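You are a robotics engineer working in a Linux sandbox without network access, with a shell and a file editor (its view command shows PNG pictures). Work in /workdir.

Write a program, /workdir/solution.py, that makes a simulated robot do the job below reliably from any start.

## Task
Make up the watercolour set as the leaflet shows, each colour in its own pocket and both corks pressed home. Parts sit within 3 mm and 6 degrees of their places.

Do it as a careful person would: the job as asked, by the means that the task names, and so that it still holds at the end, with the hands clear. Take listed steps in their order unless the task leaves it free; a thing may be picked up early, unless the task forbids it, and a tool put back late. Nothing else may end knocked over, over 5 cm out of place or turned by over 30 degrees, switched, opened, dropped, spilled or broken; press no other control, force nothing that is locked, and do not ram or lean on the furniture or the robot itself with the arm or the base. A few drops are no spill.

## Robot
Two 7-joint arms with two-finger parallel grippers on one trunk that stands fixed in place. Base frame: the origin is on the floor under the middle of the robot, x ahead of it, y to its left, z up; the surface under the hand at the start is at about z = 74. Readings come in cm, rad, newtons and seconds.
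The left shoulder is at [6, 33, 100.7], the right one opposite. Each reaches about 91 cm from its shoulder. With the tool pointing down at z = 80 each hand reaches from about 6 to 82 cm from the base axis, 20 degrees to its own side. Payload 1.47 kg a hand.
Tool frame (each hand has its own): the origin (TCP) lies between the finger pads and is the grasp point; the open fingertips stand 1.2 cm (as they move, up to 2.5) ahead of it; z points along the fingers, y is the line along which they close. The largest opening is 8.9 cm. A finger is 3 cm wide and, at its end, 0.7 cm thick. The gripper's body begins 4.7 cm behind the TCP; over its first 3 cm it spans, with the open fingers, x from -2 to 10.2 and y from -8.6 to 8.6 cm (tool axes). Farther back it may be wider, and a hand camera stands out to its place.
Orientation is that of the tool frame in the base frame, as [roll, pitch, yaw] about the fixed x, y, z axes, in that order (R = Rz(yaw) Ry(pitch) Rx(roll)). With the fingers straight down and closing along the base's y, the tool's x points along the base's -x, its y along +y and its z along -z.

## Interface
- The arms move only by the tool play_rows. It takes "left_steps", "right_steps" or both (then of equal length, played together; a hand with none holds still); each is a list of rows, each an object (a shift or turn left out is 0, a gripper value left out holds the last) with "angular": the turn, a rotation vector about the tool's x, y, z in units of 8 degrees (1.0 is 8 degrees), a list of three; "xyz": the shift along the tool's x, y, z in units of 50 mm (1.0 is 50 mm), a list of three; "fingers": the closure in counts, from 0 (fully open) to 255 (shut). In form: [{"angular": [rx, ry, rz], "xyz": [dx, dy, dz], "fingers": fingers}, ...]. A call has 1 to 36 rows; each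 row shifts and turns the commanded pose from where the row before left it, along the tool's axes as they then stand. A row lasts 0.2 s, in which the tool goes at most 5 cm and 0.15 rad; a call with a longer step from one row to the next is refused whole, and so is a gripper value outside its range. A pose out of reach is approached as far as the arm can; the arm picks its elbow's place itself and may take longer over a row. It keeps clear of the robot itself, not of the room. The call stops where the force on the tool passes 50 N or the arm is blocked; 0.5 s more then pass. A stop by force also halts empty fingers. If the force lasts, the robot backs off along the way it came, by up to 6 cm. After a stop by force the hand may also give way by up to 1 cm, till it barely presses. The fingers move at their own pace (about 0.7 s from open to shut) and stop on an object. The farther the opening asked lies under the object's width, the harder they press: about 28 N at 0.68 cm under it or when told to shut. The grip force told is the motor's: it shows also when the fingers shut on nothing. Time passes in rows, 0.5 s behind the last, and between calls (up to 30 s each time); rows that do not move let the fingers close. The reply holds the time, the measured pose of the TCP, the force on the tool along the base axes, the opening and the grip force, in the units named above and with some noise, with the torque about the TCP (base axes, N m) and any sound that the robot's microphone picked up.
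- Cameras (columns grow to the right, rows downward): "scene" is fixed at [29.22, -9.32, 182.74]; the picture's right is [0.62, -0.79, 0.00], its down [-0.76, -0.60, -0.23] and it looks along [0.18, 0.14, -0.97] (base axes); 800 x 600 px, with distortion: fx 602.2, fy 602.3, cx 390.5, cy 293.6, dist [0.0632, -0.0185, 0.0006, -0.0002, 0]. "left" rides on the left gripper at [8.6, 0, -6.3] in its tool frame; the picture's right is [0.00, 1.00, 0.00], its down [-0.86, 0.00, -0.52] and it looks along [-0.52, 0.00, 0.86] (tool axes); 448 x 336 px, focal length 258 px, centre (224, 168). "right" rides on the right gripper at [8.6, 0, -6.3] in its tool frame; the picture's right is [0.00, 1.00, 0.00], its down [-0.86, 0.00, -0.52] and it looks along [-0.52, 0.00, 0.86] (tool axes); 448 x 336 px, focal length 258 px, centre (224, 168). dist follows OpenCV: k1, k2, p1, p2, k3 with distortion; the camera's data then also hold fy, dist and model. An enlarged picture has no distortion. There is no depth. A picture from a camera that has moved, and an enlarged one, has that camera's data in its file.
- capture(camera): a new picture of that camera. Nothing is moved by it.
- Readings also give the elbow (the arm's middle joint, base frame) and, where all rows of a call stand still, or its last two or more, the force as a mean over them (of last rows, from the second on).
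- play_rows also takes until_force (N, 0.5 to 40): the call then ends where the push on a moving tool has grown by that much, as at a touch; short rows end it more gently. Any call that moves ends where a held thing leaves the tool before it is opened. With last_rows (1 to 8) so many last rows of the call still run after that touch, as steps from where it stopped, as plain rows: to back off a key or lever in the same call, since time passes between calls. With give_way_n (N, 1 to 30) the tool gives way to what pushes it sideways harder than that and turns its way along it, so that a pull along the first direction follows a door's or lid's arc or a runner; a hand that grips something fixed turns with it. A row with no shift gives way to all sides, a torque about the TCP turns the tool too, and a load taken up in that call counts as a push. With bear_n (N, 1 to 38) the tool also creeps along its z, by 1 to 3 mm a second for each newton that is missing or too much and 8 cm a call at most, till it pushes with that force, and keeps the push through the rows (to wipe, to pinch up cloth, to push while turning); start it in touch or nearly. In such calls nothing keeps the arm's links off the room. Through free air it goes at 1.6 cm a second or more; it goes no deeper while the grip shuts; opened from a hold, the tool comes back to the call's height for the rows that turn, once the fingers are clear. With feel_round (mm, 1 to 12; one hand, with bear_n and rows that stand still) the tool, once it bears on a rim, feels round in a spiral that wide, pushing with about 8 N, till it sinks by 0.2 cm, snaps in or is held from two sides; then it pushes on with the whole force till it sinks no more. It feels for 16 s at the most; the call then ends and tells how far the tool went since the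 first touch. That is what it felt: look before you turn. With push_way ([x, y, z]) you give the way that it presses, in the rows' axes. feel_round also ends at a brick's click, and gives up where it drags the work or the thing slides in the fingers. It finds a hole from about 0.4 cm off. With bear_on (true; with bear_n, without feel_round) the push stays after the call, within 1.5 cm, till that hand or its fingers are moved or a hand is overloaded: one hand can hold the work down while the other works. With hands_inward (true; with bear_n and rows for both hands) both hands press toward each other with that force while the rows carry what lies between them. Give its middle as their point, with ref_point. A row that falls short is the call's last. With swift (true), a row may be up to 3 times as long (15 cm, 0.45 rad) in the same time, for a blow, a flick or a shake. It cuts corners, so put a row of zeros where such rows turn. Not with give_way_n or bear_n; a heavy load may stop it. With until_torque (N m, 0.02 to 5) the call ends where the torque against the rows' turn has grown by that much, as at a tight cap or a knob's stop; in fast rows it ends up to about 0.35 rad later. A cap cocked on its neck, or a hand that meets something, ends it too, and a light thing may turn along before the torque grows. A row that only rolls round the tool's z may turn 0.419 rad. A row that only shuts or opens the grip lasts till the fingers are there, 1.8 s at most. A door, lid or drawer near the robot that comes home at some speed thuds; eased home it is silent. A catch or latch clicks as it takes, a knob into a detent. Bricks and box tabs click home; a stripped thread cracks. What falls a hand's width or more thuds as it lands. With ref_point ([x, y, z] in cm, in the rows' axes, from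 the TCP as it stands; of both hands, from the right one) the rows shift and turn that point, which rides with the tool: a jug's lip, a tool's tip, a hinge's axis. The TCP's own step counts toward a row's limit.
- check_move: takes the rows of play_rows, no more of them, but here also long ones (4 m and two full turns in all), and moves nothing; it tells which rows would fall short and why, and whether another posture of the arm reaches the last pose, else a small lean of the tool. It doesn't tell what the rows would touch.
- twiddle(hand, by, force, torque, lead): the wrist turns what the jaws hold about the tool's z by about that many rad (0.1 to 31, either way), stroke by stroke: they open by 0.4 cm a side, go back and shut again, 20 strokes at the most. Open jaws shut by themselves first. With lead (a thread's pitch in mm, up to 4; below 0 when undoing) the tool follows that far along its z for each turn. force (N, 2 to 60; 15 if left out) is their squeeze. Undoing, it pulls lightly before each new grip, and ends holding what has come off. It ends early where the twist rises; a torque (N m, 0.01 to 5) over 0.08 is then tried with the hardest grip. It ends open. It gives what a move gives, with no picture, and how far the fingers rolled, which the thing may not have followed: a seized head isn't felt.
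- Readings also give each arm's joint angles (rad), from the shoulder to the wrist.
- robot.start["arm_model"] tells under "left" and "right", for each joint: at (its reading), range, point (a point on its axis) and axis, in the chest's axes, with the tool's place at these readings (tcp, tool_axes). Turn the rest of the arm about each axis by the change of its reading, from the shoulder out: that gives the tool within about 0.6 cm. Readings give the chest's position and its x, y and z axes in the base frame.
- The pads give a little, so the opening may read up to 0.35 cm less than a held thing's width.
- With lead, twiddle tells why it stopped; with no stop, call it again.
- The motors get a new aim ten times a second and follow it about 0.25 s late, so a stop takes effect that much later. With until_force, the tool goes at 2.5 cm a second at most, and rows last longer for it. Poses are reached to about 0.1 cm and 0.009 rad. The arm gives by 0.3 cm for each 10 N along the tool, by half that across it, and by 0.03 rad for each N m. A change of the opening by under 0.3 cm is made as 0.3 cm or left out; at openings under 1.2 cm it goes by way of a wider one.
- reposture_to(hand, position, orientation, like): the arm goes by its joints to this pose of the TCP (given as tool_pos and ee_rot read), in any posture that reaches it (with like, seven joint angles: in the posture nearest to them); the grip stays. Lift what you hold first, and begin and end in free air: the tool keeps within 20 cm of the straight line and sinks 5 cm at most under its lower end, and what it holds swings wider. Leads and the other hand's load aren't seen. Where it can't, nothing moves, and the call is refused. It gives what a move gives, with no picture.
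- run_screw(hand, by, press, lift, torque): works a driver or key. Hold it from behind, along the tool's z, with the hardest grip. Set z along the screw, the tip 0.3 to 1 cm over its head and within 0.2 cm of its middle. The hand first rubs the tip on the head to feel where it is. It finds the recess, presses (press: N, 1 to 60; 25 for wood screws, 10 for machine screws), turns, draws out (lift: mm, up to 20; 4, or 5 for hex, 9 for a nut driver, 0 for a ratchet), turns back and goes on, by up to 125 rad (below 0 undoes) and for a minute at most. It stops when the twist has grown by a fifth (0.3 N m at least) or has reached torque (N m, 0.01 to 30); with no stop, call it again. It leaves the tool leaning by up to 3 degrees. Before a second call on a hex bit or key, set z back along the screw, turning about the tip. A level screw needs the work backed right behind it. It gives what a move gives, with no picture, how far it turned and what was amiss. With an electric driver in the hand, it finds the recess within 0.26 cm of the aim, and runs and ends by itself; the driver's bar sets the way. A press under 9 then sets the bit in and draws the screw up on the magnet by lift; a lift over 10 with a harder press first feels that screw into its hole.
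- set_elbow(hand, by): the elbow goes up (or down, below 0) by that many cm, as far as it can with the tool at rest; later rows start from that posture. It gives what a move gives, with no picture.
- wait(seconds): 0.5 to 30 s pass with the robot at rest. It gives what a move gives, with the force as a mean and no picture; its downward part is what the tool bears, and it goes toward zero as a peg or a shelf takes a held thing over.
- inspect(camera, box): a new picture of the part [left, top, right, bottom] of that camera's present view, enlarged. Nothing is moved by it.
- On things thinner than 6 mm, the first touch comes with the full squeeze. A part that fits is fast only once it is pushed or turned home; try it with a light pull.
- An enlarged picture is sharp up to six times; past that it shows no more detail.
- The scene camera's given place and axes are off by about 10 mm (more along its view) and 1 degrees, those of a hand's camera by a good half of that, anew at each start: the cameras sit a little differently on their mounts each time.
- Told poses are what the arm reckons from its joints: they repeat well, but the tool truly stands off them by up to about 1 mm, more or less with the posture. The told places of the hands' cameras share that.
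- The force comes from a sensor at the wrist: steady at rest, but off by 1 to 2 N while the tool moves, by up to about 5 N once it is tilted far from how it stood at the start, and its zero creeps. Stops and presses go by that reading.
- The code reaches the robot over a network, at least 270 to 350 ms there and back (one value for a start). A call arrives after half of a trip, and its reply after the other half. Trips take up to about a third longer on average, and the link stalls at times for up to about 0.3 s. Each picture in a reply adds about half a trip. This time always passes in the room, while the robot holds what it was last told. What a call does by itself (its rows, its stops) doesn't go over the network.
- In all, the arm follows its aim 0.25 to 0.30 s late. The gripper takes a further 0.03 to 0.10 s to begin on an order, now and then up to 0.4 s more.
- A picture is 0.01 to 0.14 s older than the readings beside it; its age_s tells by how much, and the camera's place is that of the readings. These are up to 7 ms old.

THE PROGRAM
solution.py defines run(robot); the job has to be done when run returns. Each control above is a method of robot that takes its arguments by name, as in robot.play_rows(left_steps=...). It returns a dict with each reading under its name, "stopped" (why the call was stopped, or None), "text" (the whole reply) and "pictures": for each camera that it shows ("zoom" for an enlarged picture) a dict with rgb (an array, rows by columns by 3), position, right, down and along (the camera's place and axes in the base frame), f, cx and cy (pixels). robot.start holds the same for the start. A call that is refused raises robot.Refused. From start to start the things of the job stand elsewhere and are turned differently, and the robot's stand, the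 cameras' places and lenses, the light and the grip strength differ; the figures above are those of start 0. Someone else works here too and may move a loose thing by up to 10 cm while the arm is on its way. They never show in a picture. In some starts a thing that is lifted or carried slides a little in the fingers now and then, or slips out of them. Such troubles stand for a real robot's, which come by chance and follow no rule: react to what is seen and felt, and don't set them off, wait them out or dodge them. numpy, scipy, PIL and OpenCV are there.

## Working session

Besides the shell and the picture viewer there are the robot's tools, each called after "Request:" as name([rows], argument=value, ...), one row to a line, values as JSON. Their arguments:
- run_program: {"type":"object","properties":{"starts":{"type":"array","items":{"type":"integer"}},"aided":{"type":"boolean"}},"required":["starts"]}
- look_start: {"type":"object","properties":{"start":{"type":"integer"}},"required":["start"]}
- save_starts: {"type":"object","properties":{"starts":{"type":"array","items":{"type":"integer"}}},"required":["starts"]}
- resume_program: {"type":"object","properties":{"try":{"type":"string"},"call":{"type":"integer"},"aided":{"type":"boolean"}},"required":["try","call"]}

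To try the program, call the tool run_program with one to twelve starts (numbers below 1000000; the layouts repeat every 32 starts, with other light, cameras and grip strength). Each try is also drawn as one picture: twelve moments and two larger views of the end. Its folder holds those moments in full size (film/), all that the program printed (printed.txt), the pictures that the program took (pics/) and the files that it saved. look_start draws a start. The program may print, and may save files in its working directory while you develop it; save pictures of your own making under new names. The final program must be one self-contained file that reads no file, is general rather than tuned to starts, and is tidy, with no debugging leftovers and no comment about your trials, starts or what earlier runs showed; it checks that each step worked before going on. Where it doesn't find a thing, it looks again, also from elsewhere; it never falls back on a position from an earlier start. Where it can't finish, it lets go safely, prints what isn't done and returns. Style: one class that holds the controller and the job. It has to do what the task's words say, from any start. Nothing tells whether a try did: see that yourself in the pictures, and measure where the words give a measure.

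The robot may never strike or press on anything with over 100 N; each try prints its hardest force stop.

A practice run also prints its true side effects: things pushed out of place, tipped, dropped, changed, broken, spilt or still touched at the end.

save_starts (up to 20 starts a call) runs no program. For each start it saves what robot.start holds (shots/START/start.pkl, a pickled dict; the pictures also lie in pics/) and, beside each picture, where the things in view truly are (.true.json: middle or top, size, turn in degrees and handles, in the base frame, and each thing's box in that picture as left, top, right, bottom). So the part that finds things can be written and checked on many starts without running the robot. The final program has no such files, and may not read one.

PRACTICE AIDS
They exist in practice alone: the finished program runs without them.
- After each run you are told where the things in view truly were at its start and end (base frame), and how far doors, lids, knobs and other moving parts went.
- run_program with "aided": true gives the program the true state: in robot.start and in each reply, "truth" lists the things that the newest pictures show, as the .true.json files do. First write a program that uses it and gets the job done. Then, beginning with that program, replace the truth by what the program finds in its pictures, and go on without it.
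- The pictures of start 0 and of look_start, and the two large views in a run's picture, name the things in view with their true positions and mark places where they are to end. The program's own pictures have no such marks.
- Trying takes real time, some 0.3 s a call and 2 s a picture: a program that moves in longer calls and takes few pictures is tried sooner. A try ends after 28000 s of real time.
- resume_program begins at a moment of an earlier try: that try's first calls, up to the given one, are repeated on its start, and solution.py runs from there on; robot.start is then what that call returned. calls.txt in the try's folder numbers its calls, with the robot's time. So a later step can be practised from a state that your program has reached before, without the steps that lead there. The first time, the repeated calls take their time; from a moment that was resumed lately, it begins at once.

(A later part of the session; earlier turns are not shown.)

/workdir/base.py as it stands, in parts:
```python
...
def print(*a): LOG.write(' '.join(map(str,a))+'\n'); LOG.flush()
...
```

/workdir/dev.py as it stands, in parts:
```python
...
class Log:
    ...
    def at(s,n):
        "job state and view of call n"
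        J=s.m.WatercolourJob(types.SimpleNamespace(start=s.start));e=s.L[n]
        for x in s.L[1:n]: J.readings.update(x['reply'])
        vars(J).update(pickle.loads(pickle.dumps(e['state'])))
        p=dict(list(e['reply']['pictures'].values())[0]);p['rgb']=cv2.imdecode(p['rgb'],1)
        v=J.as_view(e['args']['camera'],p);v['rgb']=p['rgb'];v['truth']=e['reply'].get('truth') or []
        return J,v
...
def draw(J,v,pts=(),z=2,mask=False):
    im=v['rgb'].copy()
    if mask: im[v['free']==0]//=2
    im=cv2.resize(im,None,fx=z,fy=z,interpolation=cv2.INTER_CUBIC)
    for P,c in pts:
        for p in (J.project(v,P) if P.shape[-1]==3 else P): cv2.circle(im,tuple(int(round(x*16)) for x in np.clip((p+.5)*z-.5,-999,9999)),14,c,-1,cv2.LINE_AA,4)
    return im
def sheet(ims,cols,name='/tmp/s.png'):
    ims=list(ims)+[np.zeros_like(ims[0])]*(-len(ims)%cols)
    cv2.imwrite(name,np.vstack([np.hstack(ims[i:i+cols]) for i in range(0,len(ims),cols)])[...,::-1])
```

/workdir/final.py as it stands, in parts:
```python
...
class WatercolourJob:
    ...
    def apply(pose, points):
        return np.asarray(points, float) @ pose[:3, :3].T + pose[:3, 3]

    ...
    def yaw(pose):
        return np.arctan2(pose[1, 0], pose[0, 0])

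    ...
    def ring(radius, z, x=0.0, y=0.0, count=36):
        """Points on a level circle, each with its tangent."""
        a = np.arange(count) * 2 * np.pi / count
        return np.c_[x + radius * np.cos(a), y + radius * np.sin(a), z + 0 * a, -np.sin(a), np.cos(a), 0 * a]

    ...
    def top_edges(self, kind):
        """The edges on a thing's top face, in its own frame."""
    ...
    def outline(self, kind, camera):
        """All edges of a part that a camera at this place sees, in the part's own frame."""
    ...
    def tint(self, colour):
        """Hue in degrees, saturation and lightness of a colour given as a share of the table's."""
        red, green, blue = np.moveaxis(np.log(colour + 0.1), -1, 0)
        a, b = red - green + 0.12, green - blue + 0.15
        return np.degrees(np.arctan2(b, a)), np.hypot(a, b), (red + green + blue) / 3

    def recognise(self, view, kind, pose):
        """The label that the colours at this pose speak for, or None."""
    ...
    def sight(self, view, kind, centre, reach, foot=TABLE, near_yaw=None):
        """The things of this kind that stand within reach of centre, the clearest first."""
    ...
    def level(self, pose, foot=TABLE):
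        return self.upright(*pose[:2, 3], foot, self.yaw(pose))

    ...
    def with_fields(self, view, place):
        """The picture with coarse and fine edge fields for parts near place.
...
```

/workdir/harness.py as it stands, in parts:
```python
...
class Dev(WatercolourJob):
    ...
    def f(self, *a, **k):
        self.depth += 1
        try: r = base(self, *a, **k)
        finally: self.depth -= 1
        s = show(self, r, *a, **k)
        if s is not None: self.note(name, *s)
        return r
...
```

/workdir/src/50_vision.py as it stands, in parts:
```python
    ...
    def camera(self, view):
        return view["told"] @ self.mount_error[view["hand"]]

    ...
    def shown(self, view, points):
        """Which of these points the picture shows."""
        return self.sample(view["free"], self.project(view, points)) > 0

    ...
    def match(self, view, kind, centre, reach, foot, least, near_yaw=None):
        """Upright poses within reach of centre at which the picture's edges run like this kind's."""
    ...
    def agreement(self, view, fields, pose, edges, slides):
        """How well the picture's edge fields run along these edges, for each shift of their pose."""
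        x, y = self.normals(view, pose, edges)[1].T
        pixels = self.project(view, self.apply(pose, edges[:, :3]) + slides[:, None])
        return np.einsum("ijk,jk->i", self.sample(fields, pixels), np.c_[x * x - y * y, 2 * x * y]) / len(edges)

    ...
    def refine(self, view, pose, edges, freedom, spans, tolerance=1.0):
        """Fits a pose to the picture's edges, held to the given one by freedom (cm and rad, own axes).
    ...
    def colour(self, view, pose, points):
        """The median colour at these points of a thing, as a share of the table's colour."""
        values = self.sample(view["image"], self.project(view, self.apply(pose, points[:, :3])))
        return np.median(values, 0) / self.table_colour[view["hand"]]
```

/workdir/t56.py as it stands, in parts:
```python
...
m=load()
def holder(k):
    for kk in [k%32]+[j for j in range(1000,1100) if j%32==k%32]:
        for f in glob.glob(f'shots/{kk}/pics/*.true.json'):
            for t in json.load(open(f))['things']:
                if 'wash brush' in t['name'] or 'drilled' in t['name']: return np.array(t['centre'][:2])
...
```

```bash
cd /workdir; sed -n 1,270p src/80_job.py
```

```text
    # ------------------------------------------------------------------ keeping track

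    def observe(self, view, centre, reach):
        """Corrects what is known of the loose things by a picture. Gives the names that it shows."""
        seen, unmoved = set(), list(self.loose.values())
        sightings = sorted(self.scan(view, centre, reach), key=lambda s: -s["merit"])
        for sighting in sorted(sightings, key=lambda s: all(self.gap(s["pose"], pose) > 1.5 for pose in unmoved)):
            pose = self.level(sighting["pose"])
            if self.shown(view, self.apply(pose, self.top_edges(LOOKS[sighting["label"]][0])[:, :3])).mean() < 0.8:
                continue
            gaps = {name: self.gap(pose, known) for name, known in self.loose.items()}
            fitting = [name for name in (*PARTS, "holder") if self.label(name) == sighting["label"]
                       and name not in (*seen, *self.placed, *self.astray, self.held and self.held[0])]
            name = min(fitting, key=lambda n: gaps.get(n, 11.0), default=None)
            rivals = [other for other, gap in gaps.items() if other != name and gap < 2.5]
            clear = sighting["score"] > (0.55 if name == "holder" else 0.7) and seen.isdisjoint(rivals)
            if name and (gaps.get(name, 9) < 1.5 or (clear and gaps.get(name, 0) < 12)):
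                self.loose = {other: known for other, known in self.loose.items() if other not in rivals}
                self.loose[name] = pose
                seen.add(name)
        return seen

    def hand_for(self, place):
        """The hand that is best placed to look at a spot; while one has a load, that one."""
        if self.held:
            return self.hand
        return min(SIDE, key=lambda h: np.linalg.norm(place[:2] - self.shoulder(h)[:2]) + 10 * (h != self.hand))

    def view_stances(self, hand, place, distance, turns):
        """For each turn from the arm's own direction the safe stance for a picture of a spot with the least tilt."""
        chosen = []
        for turn in turns:
            stances = np.array([self.view_stance(place, distance, self.outward(hand, place) + turn, tilt)
                                for tilt in np.radians(np.arange(0 if distance < 30 else 18, 67, 6))])
            safe = (self.spare_reach(hand, stances) > 1.5) & (self.clearance(stances, 8.9) > 2.5)
            chosen += list(stances[safe & (self.strain(hand, stances) < 0.03)][:1])
        return chosen

    def pictures_from(self, hand, stances):
        for stance in stances:
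            self.use(hand, stance)
            if self.travel(hand, stance, opening=None if self.held else 8.9):
                yield self.look(hand)

    def sweep(self, near):
        """Pictures round a place (if there is one), and then of all the table."""
        spots = [] if near is None else [(*near[:2], turn) for turn in (0.0, 0.9, -0.9)]
        grid = [(x, y, 0.0) for y in (45, 15, -15, -45) for x in (45, 70)]
        for x, y, turn in spots + (grid[::-1] if self.hand == "right" else grid):
            place = np.array([x, y, TABLE])
            hand = self.hand_for(place)
            yield from self.pictures_from(hand, self.view_stances(hand, place, 34, [turn]))

    def look_round(self, place):
        """Close pictures of a spot from all round; where the arm's reach is too short, from the near side."""
        hand = self.hand_for(place)
        for turns in ((-1.7, -0.6, 0.6, 1.7), (-0.9, -0.45, 0, 0.45, 0.9)):
            stances = max((self.view_stances(hand, place, distance, turns) for distance in (21, 25, 29)), key=len)
            if len(stances) > 2:
                break
        return list(self.pictures_from(hand, stances))

    def search(self, name):
        """Looks for a thing that stands on the table, but not where it did. Tells whether it is found."""
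        last = self.loose.pop(name, None)
        views = self.sweep(None if last is None else last[:3, 3])
        if any(name in self.observe(view, self.aim_point(view), 26) for view in views):
            return True
        if name in PARTS:
            self.astray[name] = (self.block if last is None else last)[:3, 3]
        return False

    def examine(self, name, place):
        """The pose of a part that lies near this place in any way, or None if it isn't there."""
        kind, views = self.kind(name), self.look_round(place)
        if len(views) < 2:
            return None
        homes = [(self.seat(name), POCKET_DEPTH[kind])]
        if kind == "brush" and "holder" in self.loose:
            homes.append((self.loose["holder"] @ self.pose(0.6 * UP), POCKET_DEPTH[kind]))
        for home, sunk in homes:
            if np.linalg.norm(home[:2, 3] - place[:2]) < 3 and self.right_way_round(kind, views, home) > -0.2:
                if np.mean([self.stands_at(view, kind, home, sunk) for view in views]) > 0.55:
                    return home
        merit, pose = self.fit_fallen(name, views, place)
        coloured = np.mean([self.has_colour(name, view, pose) for view in views]) >= 0.5
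        return pose if coloured and merit > {"jar": 0.42, "cork": 0.45}.get(kind, 0.5) else None

    def find_astray(self, name):
        """Looks for a part that may lie anyhow. Gives its pose, or None."""
        near, tried = self.astray[name], []
        homes = [self.seat(name)] + [self.loose["holder"]] * (name == "brush" and "holder" in self.loose)

        def places():
            yield from (home[:3, 3] for home in homes if np.linalg.norm(home[:2, 3] - near[:2]) < 2)
            doubtful = []
            for count, view in enumerate(self.sweep(near)):
                doubtful += self.spot_fallen(name, view, self.aim_point(view), 22)
                doubtful.sort(key=lambda item: 0.006 * np.linalg.norm((item[1] - near)[:2]) - item[0])
                while doubtful and doubtful[0][0] > (0.55 if count < 2 else 0.45):
                    yield doubtful.pop(0)[1]

        for place in places():
            if len(tried) < 10 and all(np.linalg.norm(place[:2] - other[:2]) > 1.5 for other in tried):
                tried.append(place)
                pose = self.examine(name, place)
                if pose is not None:
                    return pose
        return None

    def masked(self, view, without=()):
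        """The picture without what the load and the things that stand about cover."""
        view = dict(view, free=view["free"].copy())
        for kind, pose in self.bodies((*without, "block", "socket")):
            self.hide(view, self.apply(pose, self.hull(kind)))
        if self.held:
            self.hide(view, self.apply(view["tool"] @ self.held[1], self.hull(self.kind(self.held[0]))))
        return view

    def locate_block(self, view):
        """Fits the block to a close picture. Tells whether it is still where it was."""
        edges, freedom = self.top_edges("block"), (0.3, 0.3, 0.1, 0.004, 0.004, 0.01)
        wanted = (edges[:, 1] > -6.9) | (abs(edges[:, 0]) > 9.5)     # not over the maker's label
        for name in self.placed:
            wanted &= self.body_distance(edges[:, :3], self.kind(name), self.pose(PARTS[name][1])) > 0.2
        edges = edges[wanted]
        outward = np.c_[edges[:, 4], -edges[:, 3]]
        toward = (np.linalg.inv(self.block) @ self.camera(view))[:2, 3] - edges[:, :2]
        far_wall = ((outward * toward).sum(1) < 0) & (abs(edges[:, :2]) < (14.5, 6.5)).all(1)
        edges[far_wall, :2] -= 0.05 * outward[far_wall]     # there the foot of the chamfer shows most
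        view = self.masked(view)
        fits = [self.refine(view, self.level(self.block), edges, freedom, spans) for spans in ((3, 2), (7, 4, 3, 2))]
        pose, share, _ = max(fits, key=lambda fit: fit[1])
        if share > 0.55:
            self.block = pose
        return share > 0.55

    def search_block(self):
        """Looks for the block round where it was. Tells whether it is found."""
        for view in itertools.islice(self.sweep(self.block[:3, 3]), 3):
            for sighting in self.sight(view, "block", self.block[:2, 3], 14)[:1]:
                self.block = self.level(sighting["pose"])
                return True
        return False

    def locate_load(self, hand):
        """Measures how the load sits in the fingers, however it may have slid. Tells whether that worked."""
        name, inside = self.held
        around = self.hull(self.kind(name))[:, None] + 0.5 * np.vstack([np.eye(3), -np.eye(3)])
        view = self.look(hand, at=self.apply(self.told_pose(hand) @ inside, around.reshape(-1, 3)))
        return self.fit_load(view)

    def fit_load(self, view):
        """Fits the load to a picture of it, trying all the ways in which it can have slid."""
        name, inside = self.held
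        kind, tool = self.kind(name), view["tool"]
        view = dict(view, free=np.ones_like(view["free"]))
        edges = self.load_edges(kind, (np.linalg.inv(tool @ inside) @ self.camera(view))[:3, 3])
        coarse, fine = (np.dstack(self.edge_fields(view["image"], blur, 0.03)) for blur in (1.5, 0.5))

        def score(fields, guess, slides):
            agreement = self.agreement(view, fields, tool @ guess, edges, slides @ tool[:3, :3].T)
            slid = np.linalg.norm((guess - inside)[:3, 3] + slides, axis=1)
            return agreement - 0.04 * slid - 0.5 * np.linalg.norm((guess - inside)[:3, 2])

        sight = (inside - MOUNT)[:3, 3] * (1, 0, 1) / np.linalg.norm((inside - MOUNT)[:3, 3])
        steps = itertools.product(np.arange(-1.2, 1.21, 0.04), np.arange(-0.12, 0.13, 0.04), np.arange(-1.0, 1.21, 0.2))
        slides = np.array(list(steps)) @ [np.cross(sight, (0, 1, 0)), (0, 1, 0), sight]
        pitch = 0.002 if kind == "cork" else 0.01
        freedom = (0.2, 0.2, 0.2, *((pitch, 0.004) if abs(inside[1, 0]) > 0.7 else (0.004, pitch)),
                   0.01 if kind == "pan" else 0.001)
        pads, fits = self.pose(self.fingertip(self.opening(view["hand"])) * UP), []
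        for turn in np.radians([0] if kind == "cork" else np.arange(-12, 13, 3)):
            guess = pads @ self.pose(turn=(0, turn, 0)) @ np.linalg.inv(pads) @ inside
            scores = score(coarse, guess, slides)
            for _ in range(2 if turn else 6):
                slide = slides[scores.argmax()]
                scores[np.linalg.norm(slides - slide, axis=1) < 0.07] = -1
                pose, share, _ = self.refine(view, tool @ self.pose(slide) @ guess, edges, freedom, (4, 3, 2))
                fit = np.linalg.inv(tool) @ pose
                fits.append((score(fine, fit, np.zeros((1, 3)))[0] + share, share, fit))
        _, share, fit = max(fits, key=lambda item: item[0])
        if share > 0.6:
            self.held = name, fit
        return share > 0.6

    def stands_at(self, view, kind, pose, sunk=0.0):
        """Whether a picture shows a part of this kind upright at this pose, with its foot hidden so far."""
        camera = (np.linalg.inv(pose) @ self.camera(view))[:3, 3]
        if kind == "brush":
            edges = self.outline(kind, camera)
            edges = edges[(edges[:, 2] > POCKET_DEPTH[kind]) & self.shown(view, self.apply(pose, edges[:, :3]))]
            slides = np.array(list(itertools.product(*[np.linspace(-0.36, 0.36, 13)] * 2, [0])))
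            fields = self.with_fields(view, pose[:3, 3])["fine"]
            return len(edges) > 12 and self.agreement(view, fields, pose, edges, slides).max() > 0.42
        if kind == "cork":      # an open jar's rim has much the same edges
            hue, saturation, _ = self.tint(self.colour(view, pose, self.ring(0.9, BODY[kind][3])))
            if saturation < 0.2 or abs(hue - LOOKS[kind][1]) > 35:
                return False
        edges = self.load_edges(kind, camera)
        freedom = (0.3, 0.3, 0.001, 0.001, 0.001, 0.05 if kind == "pan" else 0.001)
        fit, share, _ = self.refine(view, pose, edges[edges[:, 2] >= sunk], freedom, (4, 3, 2))
        return share > 0.42 and self.gap(fit, pose) < 0.25

    def is_seated(self, view, name):
        return self.stands_at(view, self.kind(name), self.seat(name), POCKET_DEPTH[self.kind(name)])

    def unseat(self, name):
        self.placed.remove(name)
        self.astray[name] = self.seat(name)[:3, 3]

    # ------------------------------------------------------------------ the job

    def holding(self, hand):
        """Whether the load is still in the fingers; if not, it is astray somewhere below them."""
        name, inside = self.held
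        width = 2 * BODY[self.kind(name)][0 if abs(inside[1, 0]) > 0.7 else 1]
        if abs(self.opening(hand) - width + 0.05) < 0.35:
            return True
        self.held = None
        self.astray[name] = self.middle(self.kind(name), self.told_pose(hand) @ inside)
        self.grip(hand, width + 0.8)
        return False

    def take(self, name, hand, stance, inside, width):
        """Comes down to this stance, grips the part and lifts it. Tells whether it is in the hand."""
        rise = np.r_[RISE[self.kind(name)] * UP, 0, 0]
        self.misses[name] += 1
        self.move(hand, stance + rise * 0.8)
        if self.move(hand, stance, step=0.5, until_force=5):
            self.grip(hand, width - 0.8)
            self.held = name, inside
            self.loose.pop(name, None)
            self.astray.pop(name, None)
            if self.holding(hand):
                self.misses[name] = 0
                self.move(hand, stance + rise * 0.6, step=1.5)
                return self.holding(hand)
        self.move(hand, stance + rise)
        return False

    def pick(self, name, plan):
        """Looks at a standing part from just above and takes it. Tells whether it is in the hand."""
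        hand, grasp, kind = plan["hand"], plan["grasp"], self.kind(name)
        expected, sought = self.standing(name), "holder" if name == "brush" else name
        above = self.grasp_stance(expected, grasp, plan["heading"]) + np.r_[RISE[kind] * UP, 0, 0]
        target = self.seat(name) if plan["goal"] is None else plan["goal"]
        self.use(hand, above, self.grasp_stance(target, grasp, plan["put_heading"]))
        if not self.travel(hand, above, grasp["width"] + plan["play"]):
            return False
        view = self.look(hand)
        seen = self.observe(view, expected[:2, 3], 9.0)
        if sought not in seen and not (sought in self.loose and self.stands_at(view, kind, expected)):
            self.search(sought)
            return False
        pose = self.standing(name)
        cost, heading = self.best_heading(hand, name, pose, grasp, plan["play"], (name,), plan["heading"])
        if cost == np.inf or self.gap(pose, expected) > 1.5:
            return False
        stance = self.grasp_stance(pose, grasp, heading)
        turn = self.wrap(heading - self.yaw(pose), np.pi / 2 if kind == "pan" else 4 * np.pi)
        inside = np.linalg.inv(self.tool_pose(stance)) @ pose @ self.pose(turn=turn * UP)
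        inside[1, 3] = 0
        return self.take(name, hand, stance, inside, grasp["width"])

    def carry_stance(self, place, heading):
        """The stance at which the load stands upright with its foot at this place."""
        inside = self.held[1]
        tilt = np.arctan2(inside[0, 2], -inside[2, 2])
```

```bash
cd /workdir; sed -n 271,520p src/80_job.py; cat src/90_run.py; cat harness.py sm.sh
```

```text
        return np.r_[place - self.apply(self.tool_pose((0, 0, 0, heading, tilt)), inside[:3, 3]), heading, tilt]

    def foot_height(self, hand):
        """How high the load's foot is over the table."""
        return (self.told_pose(hand) @ self.held[1])[2, 3] - TABLE

    def let_go(self, hand, play):
        """Opens the fingers by play and lifts them clear of what they held. Gives its pose."""
        name, inside = self.held
        pose, self.held = self.told_pose(hand) @ inside, None
        self.grip(hand, self.opening(hand) + 0.1 + play)
        self.shift(hand, RISE[self.kind(name)] * UP, step=1.5)
        return pose

    def set_down(self, name, hand, stance, play=0.8):
        """Lets the load down till it meets something near this stance, and leaves it there. Gives its pose."""
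        self.travel(hand, stance + np.r_[(POCKET_DEPTH[self.kind(name)] + 2) * UP, 0, 0])
        if self.holding(hand):
            self.touch_down(hand, self.stance[hand][2] - stance[2] + 1.5, 4)
            if self.holding(hand):
                return self.let_go(hand, play)
        return None

    def park(self, name, hand, goal, heading):
        """Stands the load on the table at this pose."""
        pose = self.set_down(name, hand, self.carry_stance(goal[:3, 3], heading))
        if pose is not None and pose[2, 3] < TABLE + 0.4 and name != "brush":
            self.loose[name] = self.level(pose)
        elif pose is not None:
            self.astray[name] = pose[:3, 3]

    def put_aside(self, name, plan):
        """Stands the load on the nearest free spot that the hand reaches; the brush goes back into its holder."""
        hand, grasp = plan["hand"], plan["grasp"]
        goals = [self.upright(*spot, self.outward(hand, spot) - (grasp["turn"] or 0))
                 for spot in self.free_spots(name, self.stance[hand], 40)]
        if name == "brush" and "holder" in self.loose:
            goals.insert(0, self.standing(name))
        for goal in goals:
            cost, heading = self.best_heading(hand, name, goal, grasp, 0.8, (name,))
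            if cost < np.inf:
                return self.park(name, hand, goal, heading)
        return self.park(name, hand, self.level(self.told_pose(hand) @ self.held[1]), self.stance[hand][3])

    def bearing_point(self, hand):
        """Presses the load lightly on what it has met. Gives where it bears, from the middle of its foot."""
        wrenches = []
        for drop in (-0.15, 0.45):
            self.play(hand, [self.tool_pose(self.stance[hand] - np.r_[drop * UP, 0, 0])] * 3, give=1.0)
            wrenches.append([self.readings[hand + "_contact_force"], self.readings[hand + "_moment"]])
        force, moment = np.subtract(*wrenches[::-1])
        moment = 100 * moment - np.cross(self.command[hand][:3, :3] @ self.held[1][:3, 3], force)
        return np.cross(UP, moment) / max(force[2], 3.0)

    def lower_in(self, name, hand):
        """Lowers the load into its seat, easing it off any edge that it meets; else lifts it out again.

        Tells whether it got down.
        """
        kind, floor = self.kind(name), PARTS[name][1][2]
        for _ in range(5):
            self.touch_down(hand, self.foot_height(hand) - floor + 1.5, 12)
            if not self.holding(hand):
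                break
            short = self.foot_height(hand) - floor
            if short < {"cork": 0.45, "brush": 0.7}.get(kind, 0.3):
                return True
            if short > POCKET_DEPTH[kind] + 0.4:
                break
            bearing = self.bearing_point(hand)
            self.shift(hand, 0.25 * UP)
            self.shift(hand, -(0.16 if kind == "brush" else 0.1) * bearing / max(np.linalg.norm(bearing), 0.3))
        self.shift(hand, (POCKET_DEPTH[kind] + 2) * UP, step=1.0)
        return False

    def line_up(self, name, plan):
        """Carries the load to just over its seat, lined up by the camera. Tells whether it is there."""
        hand, kind, heading = plan["hand"], self.kind(name), plan["put_heading"]
        depth = POCKET_DEPTH[kind]
        arrived = self.travel(hand, self.carry_stance(self.seat(name)[:3, 3] + (depth + 2.5) * UP, heading))
        end_on = self.stance[hand][4] > 1.0     # the camera looks along the load and can't measure it
        if not (self.holding(hand) and arrived and (end_on or self.locate_load(hand))):
            return False
        view = self.look(hand)
        if not self.locate_block(view):
            before = self.block
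            if self.search_block() and self.holding(hand):
                plan["put_heading"] += self.wrap(self.yaw(self.block) - self.yaw(before)) * (kind == "pan")
            return False
        if kind == "pan":
            heading += self.wrap(self.yaw(self.block) - self.yaw(view["tool"] @ self.held[1]), np.pi)
        place = self.apply(self.upright(*self.seat(name)[:3, 3], heading), (-0.04, 0, depth + 0.4))
        arrived = self.move(hand, self.carry_stance(place, heading), step=1.0)
        return self.holding(hand) and arrived

    def insert(self, name, plan):
        """Puts the load into its seat and checks it there; if it won't go in, it is stood on the table."""
        hand, kind = plan["hand"], self.kind(name)
        for _ in range(3):
            if self.line_up(name, plan) and self.lower_in(name, hand):
                self.let_go(hand, 2.0 if kind == "brush" else 0.6)
                self.placed.add(name)
                pressed = kind != "cork" or self.press_home(name, hand)
                view = self.look(hand)
                self.locate_block(view)
                if not (pressed and self.is_seated(view, name)):
                    self.unseat(name)
            if not (self.held and self.holding(hand)):
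                return
        self.put_aside(name, plan)

    def press_home(self, name, hand):
        """Presses a cork down with the shut fingers. Tells whether it went all the way."""
        seat, options = self.level(self.block) @ self.pose(PARTS[name][1]), []
        for tilt in np.radians(np.arange(0, 37, 6)):
            grasp = {"turn": None, "tilt": tilt, "height": BODY["cork"][3], "ahead": 1.3 * (tilt > 0), "width": 0.0}
            cost, heading = self.best_heading(hand, name, seat, grasp, 0.0, (name,), self.stance[hand][3])
            options.append((cost + 30 * tilt ** 2, tuple(self.grasp_stance(seat, grasp, heading))))
        stance, back = np.array(min(options)[1]), self.stance[hand]
        self.move(hand, stance + np.r_[3 * UP, 0, 0], opening=0.0, step=1.0)
        for _ in range(3):
            self.move(hand, stance + np.r_[0.7 * UP, 0, 0], step=1.0)
            self.touch_down(hand, 3.5, 35)
            short = self.told_pose(hand)[2, 3] - stance[2]
            if short < 0.3:
                break
        self.shift(hand, 3 * UP, step=1.0)
        self.move(hand, back, opening=5.0, step=1.0)
        return short < 0.3

    def drag(self, name, pose):
        """Draws a part that can't be gripped where it is toward more room. Tells whether that was done."""
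        plan, lift = self.plan_drag(name, pose), np.r_[4 * UP, 0, 0]
        if plan is not None:
            hand, stance, shift = plan
            self.use(hand, stance)
            if self.travel(hand, stance + lift, 0.0) and self.move(hand, stance + lift / 4, step=1.0):
                if self.touch_down(hand, 2.0, 2.5):
                    self.shift(hand, shift, step=0.4, until_force=15)
                self.shift(hand, lift[:3], step=1.0)
                self.loose.pop(name, None)
                self.misses[name], self.astray[name] = 0, self.middle(self.kind(name), pose) + shift
                return True
        if name not in self.loose:
            self.lying[name] = pose
        return False

    def retrieve(self, name):
        """Finds a part that is astray and gets it one move nearer to standing. Tells whether there is hope."""
        self.lying.pop(name, None)
        kind, pose = self.kind(name), self.find_astray(name)
        if pose is None:
            return False
        self.astray[name] = self.middle(kind, pose)
        upright = pose[2, 2] > 0.99
        if upright and np.linalg.norm((pose - self.seat(name))[:3, 3]) < 0.2:
            if kind != "cork" or self.press_home(name, self.hand):
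                del self.astray[name]
                self.placed.add(name)
            return True
        if upright and pose[2, 3] < TABLE + (0.9 if kind == "brush" else 0.3):
            del self.astray[name]
            if kind != "brush":
                self.loose[name] = self.level(pose)
            return True
        plan = (kind == "brush" and self.plan_raising(name, pose)) or self.plan_turn(name, pose)
        if plan is None or self.misses[name] > 1:
            return self.drag(name, pose)
        hand, stance, goal = plan["hand"], plan["stance"], plan["goal"]
        end = self.grasp_stance(self.seat(name), plan["grasp"], plan["put_heading"]) if goal is None else goal
        self.use(hand, stance, end)
        self.lying[name] = pose
        arrived = self.travel(hand, stance + np.r_[RISE[kind] * UP, 0, 0], plan["width"] + plan["play"])
        del self.lying[name]
        if arrived and self.take(name, hand, stance, plan["inside"], plan["width"]):
            if goal is None:
                self.insert(name, plan)
            elif (pose := self.set_down(name, hand, goal, 2.0)) is not None:
                self.astray[name] = self.middle(kind, pose)
        return True

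    def transfer(self, name, plan):
        """Takes a standing part to its seat or to the plan's goal. Each try counts against the hand in later plans."""
        self.tries[name, plan["hand"]] += 1
        if self.pick(name, plan):
            if plan["goal"] is None:
                self.insert(name, plan)
            else:
                self.park(name, plan["hand"], plan["goal"], plan["put_heading"])

    def bring(self, name):
        """Takes one part to its seat, by as many moves and tries as that needs."""
        for _ in range(14):
            if name in self.placed:
                return
            if name in self.astray:
                if not self.retrieve(name):
                    return
            elif self.standing(name) is None:
                if not self.search("holder" if name == "brush" else name) and name == "brush":
                    return
            elif (plan := self.plan(name)) is None or self.misses[name] > 2:
                if name == "brush" or not self.drag(name, self.standing(name)):
                    return
            else:
                self.transfer(name, plan)

    def give_up_load(self):
        """Lets down what the hand still holds, right where it is, and lets go of it."""
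        if self.held and self.holding(self.hand):
            self.touch_down(self.hand, self.foot_height(self.hand) + 1.5, 4)
            self.let_go(self.hand, 1.0)

    def review(self):
        """Looks the set over. A part that isn't seen in its seat counts as astray; a cork vouches for its jar."""
        doubtful = self.placed - {jar for cork, jar in CORKED.items() if cork in self.placed}
        for turn, x in itertools.product((0.0, 0.9, -0.9), (8.0, -6.0)):
            place = self.apply(self.block, (x, 0, BODY["block"][3]))
            hand = self.hand_for(place)
            for view in self.pictures_from(hand, self.view_stances(hand, place, 25, [turn]) if doubtful else ()):
                self.locate_block(view)
                doubtful = {name for name in doubtful if not self.is_seated(view, name)}
        for name in doubtful:
            self.unseat(name)

    def assemble(self):
        """Goes through the leaflet's steps that are still open."""
        for name in PARTS:
            if name not in CORKED or CORKED[name] in self.placed:
                try:
                    self.bring(name)
                except self.robot.Refused as refusal:
                    print(f"A move with the {name} was refused: {refusal}")
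                self.give_up_load()

    def run(self):
        try:
            for hand in SIDE:
                self.get_ready(hand)
            if self.survey():
                self.assemble()
                self.review()
                self.assemble()
            self.use(None)
        except self.robot.Refused as refusal:
            print(f"A move was refused: {refusal}")
        missing = [name for name in PARTS if name not in self.placed]
        print("Not done: " + ", ".join(missing) if missing else "The set is made up.")


def run(robot):
    WatercolourJob(robot).run()


import pickle, time, traceback
np.set_printoptions(suppress=True, precision=2, linewidth=200)
_LOG = open('out.txt', 'w')
_NM = {'yellow': 'yellow pan', 'orange': 'orange pan', 'red': 'red pan', 'pink': 'pink pan', 'purple': 'purple pan', 'blue': 'blue pan', 'green': 'green pan', 'black': 'black pan', 'teal': 'teal jar', 'grey': 'grey jar', 'mixing': 'dish', 'drilled': 'holder', 'wash': 'brush', 'cork': 'cork', 'beech': 'block', 'leaflet': 'leaflet'}
def _f(a):
    if isinstance(a, (float, np.floating)): return f'{a:.2f}'
    if isinstance(a, np.ndarray) and a.shape == (4, 4): return f'<{a[0,3]:.2f} {a[1,3]:.2f} {a[2,3]:.2f} y{np.degrees(np.arctan2(a[1,0],a[0,0])):.1f} t{np.degrees(np.arccos(min(1,abs(a[2,2])))):.1f}>'
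    if isinstance(a, dict): return '{' + ' '.join(f'{k}:{_f(v)}' for k, v in a.items() if k not in ('view', 'traced')) + '}'
    if isinstance(a, (tuple, list)): return '(' + ' '.join(map(_f, a)) + ')'
    return str(a)
class Dev(WatercolourJob):
    def __init__(self, robot):
        self.log = []; self.truth = {}; self.n = 0; self.depth = 0; self.npic = 0
        super().__init__(robot); self.take_truth(robot.start)
        self.log.append(dict(control='start', reply=robot.start))
    def take_truth(self, reply):
        corks = []
        for t in reply.get('truth') or []:
            k = _NM.get(t['name'].split()[0], t['name'])
            if k == 'cork': corks.append(t)
            else: self.truth[k] = t
        if corks: self.truth['corks'] = corks
    def tr(self, name):
        ts = self.truth.get('corks', []) if name in CORKED else [self.truth[name]] if name in self.truth else []
        return ' | '.join(f"T{t['centre']} y{t['yaw']} t{t['tilt']} z{t['foot_top_z']}" for t in ts)
    def note(self, *a):
        _LOG.write(f"[{self.n} {self.readings['t']:.0f}s] " + '  ' * self.depth + ' '.join(map(_f, a)) + '\n'); _LOG.flush()
    def state(self):
        return {k: pickle.loads(pickle.dumps(v)) for k, v in vars(self).items() if k not in ('robot', 'log', 'readings', 'truth')}
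    def call(self, control, **a):
        st = self.state() if control in ('capture', 'inspect') else None
        self.n += 1
        try: r = super().call(control, **a)
        except Exception as e:
            self.n -= 1; self.note('REFUSED', control, e); raise
        self.take_truth(r)
        rec = dict(r)
        if r.get('pictures'):
            rec['pictures'] = {k: dict(p, rgb=cv2.imencode('.png', p['rgb'])[1]) for k, p in r['pictures'].items()}
        self.log.append(dict(control=control, args=a, reply=rec, state=st, n=self.n))
        if r.get('stopped') and 'until_force' not in a: self.note('STOP', control, r['stopped'])
        if 'bear_n' in a: self.note('BEAR', r['text'].split('\n')[0][:300])
        return r
    def save(self):
        pickle.dump(self.log, open('log.pkl', 'wb'))
def _wrap(name, show):
    base = getattr(WatercolourJob, name, None)
    if base is None: return
    def f(self, *a, **k):
        self.depth += 1
        try: r = base(self, *a, **k)
        finally: self.depth -= 1
        s = show(self, r, *a, **k)
        if s is not None: self.note(name, *s)
        return r
    setattr(Dev, name, f)
def _survey(s, r):
    s.note('cpu', time.process_time()); s.note('block', s.block, s.tr('block')); s.note('leaflet', s.leaflet, s.tr('leaflet'))
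    for h in SIDE: s.note(h, s.mount_error[h][:3, 3], Rotation.from_matrix(s.mount_error[h][:3, :3]).as_rotvec() * 100, s.table_colour.get(h))
    for n in (*PARTS, 'holder'): s.note(n, s.loose.get(n), s.tr(n))
    return ()
_wrap('survey', _survey)
_wrap('plan', lambda s, r, n, *a: (n, r))
_wrap('pick', lambda s, r, n, p: (n, r, s.opening(p['hand']), s.held))
_wrap('travel', lambda s, r, h, g, *a, **k: None if r else ('FAILED', h, np.array(g), s.stance[h], s.readings[h + '_joint angles']))
_wrap('observe', lambda s, r, *a: [(n, s.loose[n], s.tr(n)) for n in r])
_wrap('search', lambda s, r, n: (n, r))
_wrap('search_block', lambda s, r: (r, s.block))
_wrap('locate_block', lambda s, r, *a: (r, s.block, s.tr('block')))
_wrap('locate_load', lambda s, r, h: (r, s.held[1][:3, 3], s.held[1][:3, :3].round(3).tolist()[0], s.told_pose(h) @ s.held[1], s.tr(s.held[0])) if s.held else (r,))
_wrap('locate_seat', lambda s, r, n, *a: (r, s.apply(np.linalg.inv(s.block), r)) if r is not None else (r,))
_wrap('insert', lambda s, r, n, p: (n, n in s.placed, s.tr(n)))
_wrap('set_down', lambda s, r, n, *a: (n, r, s.tr(n)))
_wrap('take', lambda s, r, n, h, *a: (n, r, s.opening(h)))
_wrap('examine', lambda s, r, n, p: (n, p, None if r is None else (s.middle(s.kind(n), r), r[:3, 2]), s.tr(n)))
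_wrap('retrieve', lambda s, r, n: (n, r, time.process_time()))
_wrap('fit_fallen', lambda s, r, n, *a: (n, r[0], s.middle(s.kind(n), r[1]), r[1][:3, 2]))
_wrap('plan_drag', lambda s, r, *a: (r,))
_wrap('plan_turn', lambda s, r, *a: (r,))
_wrap('is_seated', lambda s, r, v, n: None if r else (n, r))
_wrap('unseat', lambda s, r, n: (n,))
_wrap('lower_in', lambda s, r, n, h: (n, r, s.held and s.foot_height(h) - PARTS[n][1][2]))
_wrap('bearing_point', lambda s, r, h: (r,))
_wrap('press_home', lambda s, r, n, h: (n, r))
_wrap('drag', lambda s, r, n, p: (n, r))
_wrap('put_aside', lambda s, r, n, p: (n,))
_wrap('holding', lambda s, r, h: None if r else ('LOST', s.opening(h)))
_wrap('get_ready', lambda s, r, h: (h, s.readings[h + '_joint angles']))
def run(robot):
    job = Dev(robot)
    try: job.run()
    except Exception: job.note(traceback.format_exc()); print(traceback.format_exc()[-600:])
    job.note('cpu', time.process_time()); job.save()
#!/bin/bash
for r in "$@"; do echo "== $r"; grep -E "FAILED|LOST|STOP|REFUSED|False|search|put_aside|unseat|bearing|Error| None T" runs/$r/out.txt | grep -v "brush None" | cut -c1-${W:-170} | head -${N:-14}; done
```

```bash
cd /workdir; cat dev.py; cat t57.py; cat t59.py; ls runs | tail -40; du -sh runs
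```

```text
import numpy as np,cv2,pickle,glob,json,time,types
np.set_printoptions(suppress=True,precision=2,linewidth=220)
def load(files=None,stub=''):
    import os
    src=''.join(open(f).read() for f in (files or sorted(glob.glob('/workdir/src/*.py'))))
    m=types.ModuleType('sol');exec(compile(src,'sol','exec'),m.__dict__);return m
class Log:
    def __init__(s,d,m=None):
        s.L=pickle.load(open(f'/workdir/runs/{d}/log.pkl','rb'));s.m=m or load();s.start=s.L[0]['reply']
    def pics(s,control=None): return [e['n'] for e in s.L[1:] if e['control'] in ((control,) if control else ('capture','inspect'))]
    def at(s,n):
        "job state and view of call n"
        J=s.m.WatercolourJob(types.SimpleNamespace(start=s.start));e=s.L[n]
        for x in s.L[1:n]: J.readings.update(x['reply'])
        vars(J).update(pickle.loads(pickle.dumps(e['state'])))
        p=dict(list(e['reply']['pictures'].values())[0]);p['rgb']=cv2.imdecode(p['rgb'],1)
        v=J.as_view(e['args']['camera'],p);v['rgb']=p['rgb'];v['truth']=e['reply'].get('truth') or []
        return J,v
def truth_of(v,key,near=None):
    ts=[t for t in v['truth'] if key in t['name']]
    if near is not None: ts.sort(key=lambda t:np.linalg.norm(np.array(t['centre'][:2])-near[:2]))
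    return ts[0] if ts else None
def draw(J,v,pts=(),z=2,mask=False):
    im=v['rgb'].copy()
    if mask: im[v['free']==0]//=2
    im=cv2.resize(im,None,fx=z,fy=z,interpolation=cv2.INTER_CUBIC)
    for P,c in pts:
        for p in (J.project(v,P) if P.shape[-1]==3 else P): cv2.circle(im,tuple(int(round(x*16)) for x in np.clip((p+.5)*z-.5,-999,9999)),14,c,-1,cv2.LINE_AA,4)
    return im
def sheet(ims,cols,name='/tmp/s.png'):
    ims=list(ims)+[np.zeros_like(ims[0])]*(-len(ims)%cols)
    cv2.imwrite(name,np.vstack([np.hstack(ims[i:i+cols]) for i in range(0,len(ims),cols)])[...,::-1])
from t56 import *
R=[]
runs=[f.split('/')[1] for f in sorted(glob.glob('runs/*/log.pkl')) if int(f.split('/')[1][:3])>=19]
for run in runs[int(sys.argv[1])::2]:
    G=Log(run,m);k=int(run.split('start')[1]);T=holder(k);ps=G.pics('capture');late=G.at(ps[30])[0]
    r=[int(l[1:].split()[0]) for l in open(f'runs/{run}/out.txt') if 'observe' in l and 'holder' in l]
    for n in ps[:18]+r[-1:]:
        J,v=G.at(n);J.table_colour=late.table_colour;J.block=late.block;J.leaflet=late.leaflet
        if n>20: J.mount_error=late.mount_error
        c=J.aim_point(v) if n in ps[:18] else T
        for s in J.sight(v,'holder',c,36 if n in ps[:18] else 9):
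            if not J.is_print(s): R.append((k,n,s['score'],s['merit'],np.linalg.norm(s['pose'][:2,3]-T),n not in ps[:18]))
pickle.dump(R,open(f'/tmp/h{sys.argv[1]}.pkl','wb'))
from t56 import *
k,n,sc,me,d,close=np.array(pickle.load(open('/tmp/h0.pkl','rb'))+pickle.load(open('/tmp/h1.pkl','rb'))).T
sel=np.flatnonzero((close>0)&(d>.25)&(d<4)|(d>4)&(sc>.7));ims=[]
for i in sel:
    run=sorted(glob.glob(f'runs/0[12][0179]_start{int(k[i])}'))[-1].split('/')[1];G=Log(run,m);J,v=G.at(int(n[i]));T=holder(int(k[i]))
    late=G.at(G.pics('capture')[30])[0];J.table_colour=late.table_colour
    if close[i]:
        s=J.sight(v,'holder',T,9)[0];mm=J.match(v,'holder',T,9,74,.42)[0]
        print(run,n[i],round(d[i],2),s['pose'][:2,3]-T,mm[1][:2,3]-T,s['score'],s['merit'])
    else: s=J.sight(v,'holder',J.aim_point(v),36)[0];print(run,s['pose'][:2,3],J.block[:2,3])
    ims.append(draw(J,v,[(J.apply(s['pose'],J.top_edges('holder')[:,:3]),(255,0,0)),(J.apply(s['pose'],np.linspace(3,13,11)[:,None]*m.UP),(0,255,0))],z=1))
sheet(ims,4)
018_start12
018_start13
018_start6
018_start7
019_start46
019_start47
019_start48
019_start51
019_start52
019_start54
019_start55
019_start56
020_start14
020_start15
020_start19
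020_start26
021_start65
021_start68
021_start69
021_start72
021_start73
021_start75
021_start81
021_start82
021_start85
021_start91
021_start93
021_start95
027_start1002
027_start1008
027_start1015
027_start1032
027_start1045
027_start1054
027_start1072
027_start1074
027_start1080
027_start1090
027_start1093
027_start72
3.4G	runs
```

```bash
cd /workdir; cat t56.py; cat > t60.py <<'E'
from t56 import *
import itertools
runs=[f.split('/')[1] for f in sorted(glob.glob('runs/*/log.pkl')) if int(f.split('/')[1][:3])>=19]
for run in runs[int(sys.argv[1])::2]:
    G=Log(run,m);k=int(run.split('start')[1]);T=holder(k)
    r=[int(l[1:].split()[0]) for l in open(f'runs/{run}/out.txt') if 'observe' in l and 'holder' in l]
    if not r: continue
    n=r[-1];J,v=G.at(n)
    S=J.sight(v,'holder',T,9)
    if not S: print(run,'none');continue
    pose=J.level(S[0]['pose'])@J.pose(0.6*m.UP)
    cam=(np.linalg.inv(pose)@J.camera(v))[:3,3]
    e=J.outline('brush',cam);e=e[(e[:,2]>2.4)&J.shown(v,J.apply(pose,e[:,:3]))]
    sl=np.array(list(itertools.product(*[np.linspace(-.8,.8,33)]*2,[0])))
    sc=J.agreement(v,J.with_fields(v,pose[:3,3])['fine'],pose,e,sl)
    y=v['tool'][:2,1];x=np.array([y[1],-y[0]])
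    d0=pose[:2,3]-T;d1=d0+sl[sc.argmax()][:2]
    print(run,len(e),'before %.2f %.2f  after %.2f %.2f  sc %.2f'%(d0@x,d0@y,d1@x,d1@y,sc.max()),flush=True)
E
(python3 t60.py 0 > /tmp/a0 &  python3 t60.py 1 > /tmp/a1; wait); cat /tmp/a0 /tmp/a1 | sort
```

```text
from dev import *
import sys
m=load()
def holder(k):
    for kk in [k%32]+[j for j in range(1000,1100) if j%32==k%32]:
        for f in glob.glob(f'shots/{kk}/pics/*.true.json'):
            for t in json.load(open(f))['things']:
                if 'wash brush' in t['name'] or 'drilled' in t['name']: return np.array(t['centre'][:2])
def red(J,v,P):
    pts=J.apply(P,np.linspace(3.3,8.0,9)[:,None]*m.UP)
    h,s,l=J.tint(J.sample(v['image'],J.project(v,pts))/J.table_colour[v['hand']])
    return h,s,l
if __name__=='__main__':
  R=[]
  runs=[f.split('/')[1] for f in sorted(glob.glob('runs/*/log.pkl')) if int(f.split('/')[1][:3])>=19]
  for run in runs[int(sys.argv[1])::2]:
    G=Log(run,m);k=int(run.split('start')[1]);T=holder(k);ps=G.pics('capture');late=G.at(ps[30])[0]
    for n in ps[:18]:
        J,v=G.at(n);J.table_colour=late.table_colour;J.block=late.block;J.leaflet=late.leaflet
        if n>20: J.mount_error=late.mount_error
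        for sc,P in J.match(v,'holder',J.aim_point(v),36,74,0.3)[:60]:
            if J.is_print(dict(label='holder',view=v,pose=P)): continue
            R.append((k,n,sc,np.linalg.norm(P[:2,3]-T),J.recognise(v,'holder',P) is not None,red(J,v,P)))
  pickle.dump(R,open(f'/tmp/h{sys.argv[1]}.pkl','wb'))
019_start46 68 before 0.09 -0.01  after 0.39 0.00  sc 0.77
019_start47 68 before -0.01 0.02  after 0.35 0.02  sc 0.78
019_start48 68 before -0.47 -0.15  after 0.27 -0.02  sc 0.75
019_start51 68 before -0.00 -0.11  after 0.35 -0.10  sc 0.73
019_start52 69 before 0.07 -0.02  after 0.48 -0.01  sc 0.78
019_start55 69 before -0.02 -0.15  after 0.43 -0.11  sc 0.72
019_start56 69 before 0.01 -0.06  after 0.46 -0.07  sc 0.72
020_start14 68 before 0.07 -0.03  after 0.42 -0.01  sc 0.75
020_start15 68 before -0.05 0.02  after 0.21 0.01  sc 0.76
020_start19 68 before -0.06 -0.08  after 0.29 -0.07  sc 0.78
020_start26 69 before 0.07 0.07  after 0.57 0.08  sc 0.73
021_start65 68 before -0.52 0.37  after -0.12 -0.01  sc 0.69
021_start68 68 before 0.05 -0.08  after 0.42 0.02  sc 0.75
021_start69 68 before -0.12 0.23  after 0.38 0.24  sc 0.73
021_start72 68 before 0.02 0.01  after 0.22 0.00  sc 0.74
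021_start73 69 before -0.02 0.02  after 0.19 0.22  sc 0.73
021_start75 68 before -0.45 0.05  after 0.25 -0.05  sc 0.72
021_start81 68 before -0.10 -0.05  after 0.34 0.09  sc 0.76
021_start82 68 before 0.02 -0.12  after 0.43 -0.09  sc 0.74
021_start85 68 before -0.39 0.41  after 0.32 0.21  sc 0.76
021_start91 68 before 0.14 -0.03  after 0.56 -0.03  sc 0.75
021_start93 68 before 0.01 -0.00  after 0.36 -0.02  sc 0.72
021_start95 68 before 0.05 -0.09  after 0.50 -0.09  sc 0.74
027_start1002 68 before -0.00 0.00  after 0.45 -0.03  sc 0.71
027_start1015 69 before 0.20 0.04  after 0.70 0.04  sc 0.73
027_start1032 69 before 0.01 -0.01  after 0.33 0.01  sc 0.72
027_start1045 none
027_start1054 69 before -0.46 -0.30  after 0.24 0.01  sc 0.75
027_start1072 68 before -0.04 -0.08  after 0.26 -0.12  sc 0.75
027_start1074 68 before -0.03 0.02  after 0.23 0.03  sc 0.73
027_start1080 68 before 0.10 -0.04  after 0.35 -0.05  sc 0.73
027_start1090 69 before -0.01 -0.04  after 0.51 0.01  sc 0.75
027_start1093 68 before -0.04 0.06  after 0.17 0.03  sc 0.74
027_start72 68 before 0.04 0.02  after 0.46 -0.00  sc 0.75
```

```bash
cd /workdir; grep -n -E "holder|brush" runs/027_start1045/out.txt | cut -c1-250; python3 -c "
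from t56 import *
print(holder(1045))"; grep -E "holder|brush" runs/019_start54/out.txt | cut -c1-200
```

```text
22:[44 101s] brush None 
23:[44 101s] holder <74.92 -37.64 74.00 y60.1 t0.0> 
163:[285 613s] plan brush {cost:0.13 hand:right grasp:{turn:None tilt:0.10 height:6.40 ahead:0.00 width:1.20} play:1.40 heading:-0.07 put_heading:0.16 goal:None}
164:[287 618s]   observe (holder <74.93 -37.67 74.00 y60.2 t0.0> )
165:[291 626s]   take brush True 1.20
166:[291 626s] pick brush True 1.20 (brush <-0.69 0.00 9.01 y0.0 t6.0>)
169:[296 638s]   lower_in brush True 0.17
171:[299 642s] insert brush True 
[ 74.9 -37.7]
[61 140s] brush None 
[61 140s] holder <69.13 -41.42 74.00 y19.8 t0.0> 
[264 519s] plan brush {cost:0.00 hand:right grasp:{turn:None tilt:0.00 height:6.40 ahead:0.00 width:1.20} play:1.40 heading:-0.13 put_heading:0.06 goal:None}
[270 531s]   take brush True 1.22
[270 531s] pick brush True 1.22 (brush <0.00 0.00 8.89 y0.0 t0.0>)
[275 543s]   lowered brush 0.00 0.06
[278 547s] insert brush True 
```

```bash
cd /workdir; cat > t61.py <<'E'
from t56 import *
G=Log('027_start1045',m);J,v=G.at(287);T=holder(1045)
ms=J.match(v,'holder',T,9,74,.42)
for sc,P in ms:
    top=3
    z=[J.tint(J.colour(v,P,J.ring(r,top))) for r in (2.2,.3)]
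    print(sc,P[:2,3]-T,np.degrees(J.yaw(P)),J.recognise(v,'holder',P),np.array(z))
    p,share,_=J.refine(v,P,J.top_edges('holder'),(0.5, 0.5, 0.02, 0.001, 0.001, 0.2),(5,3,3,2),1.5);print(p[:2,3]-T,share,J.recognise(v,'holder',p))
sheet([draw(J,v,[(J.apply(ms[0][1],J.top_edges('holder')[:,:3]),(255,0,0))],z=2)],1)
E
python3 t61.py
```

```text
0.7381860613822937 [0.45 0.  ] 60.000001669652114 None [[23.78  0.14 -0.15]
 [29.28  0.58 -1.05]]
[0.02 0.03] 0.875 holder
0.5476518273353577 [-0.45  7.05] 0.0 None [[-59.48   0.05   0.27]
 [-71.06   0.05   0.34]]
[-0.3   7.19] 0.4875 None
0.43001335859298706 [-0.3  -3.75] 0.0 None [[20.53  0.09 -0.13]
 [ 8.26  0.07 -0.19]]
[-0.34 -3.65] 0.6375 None
```

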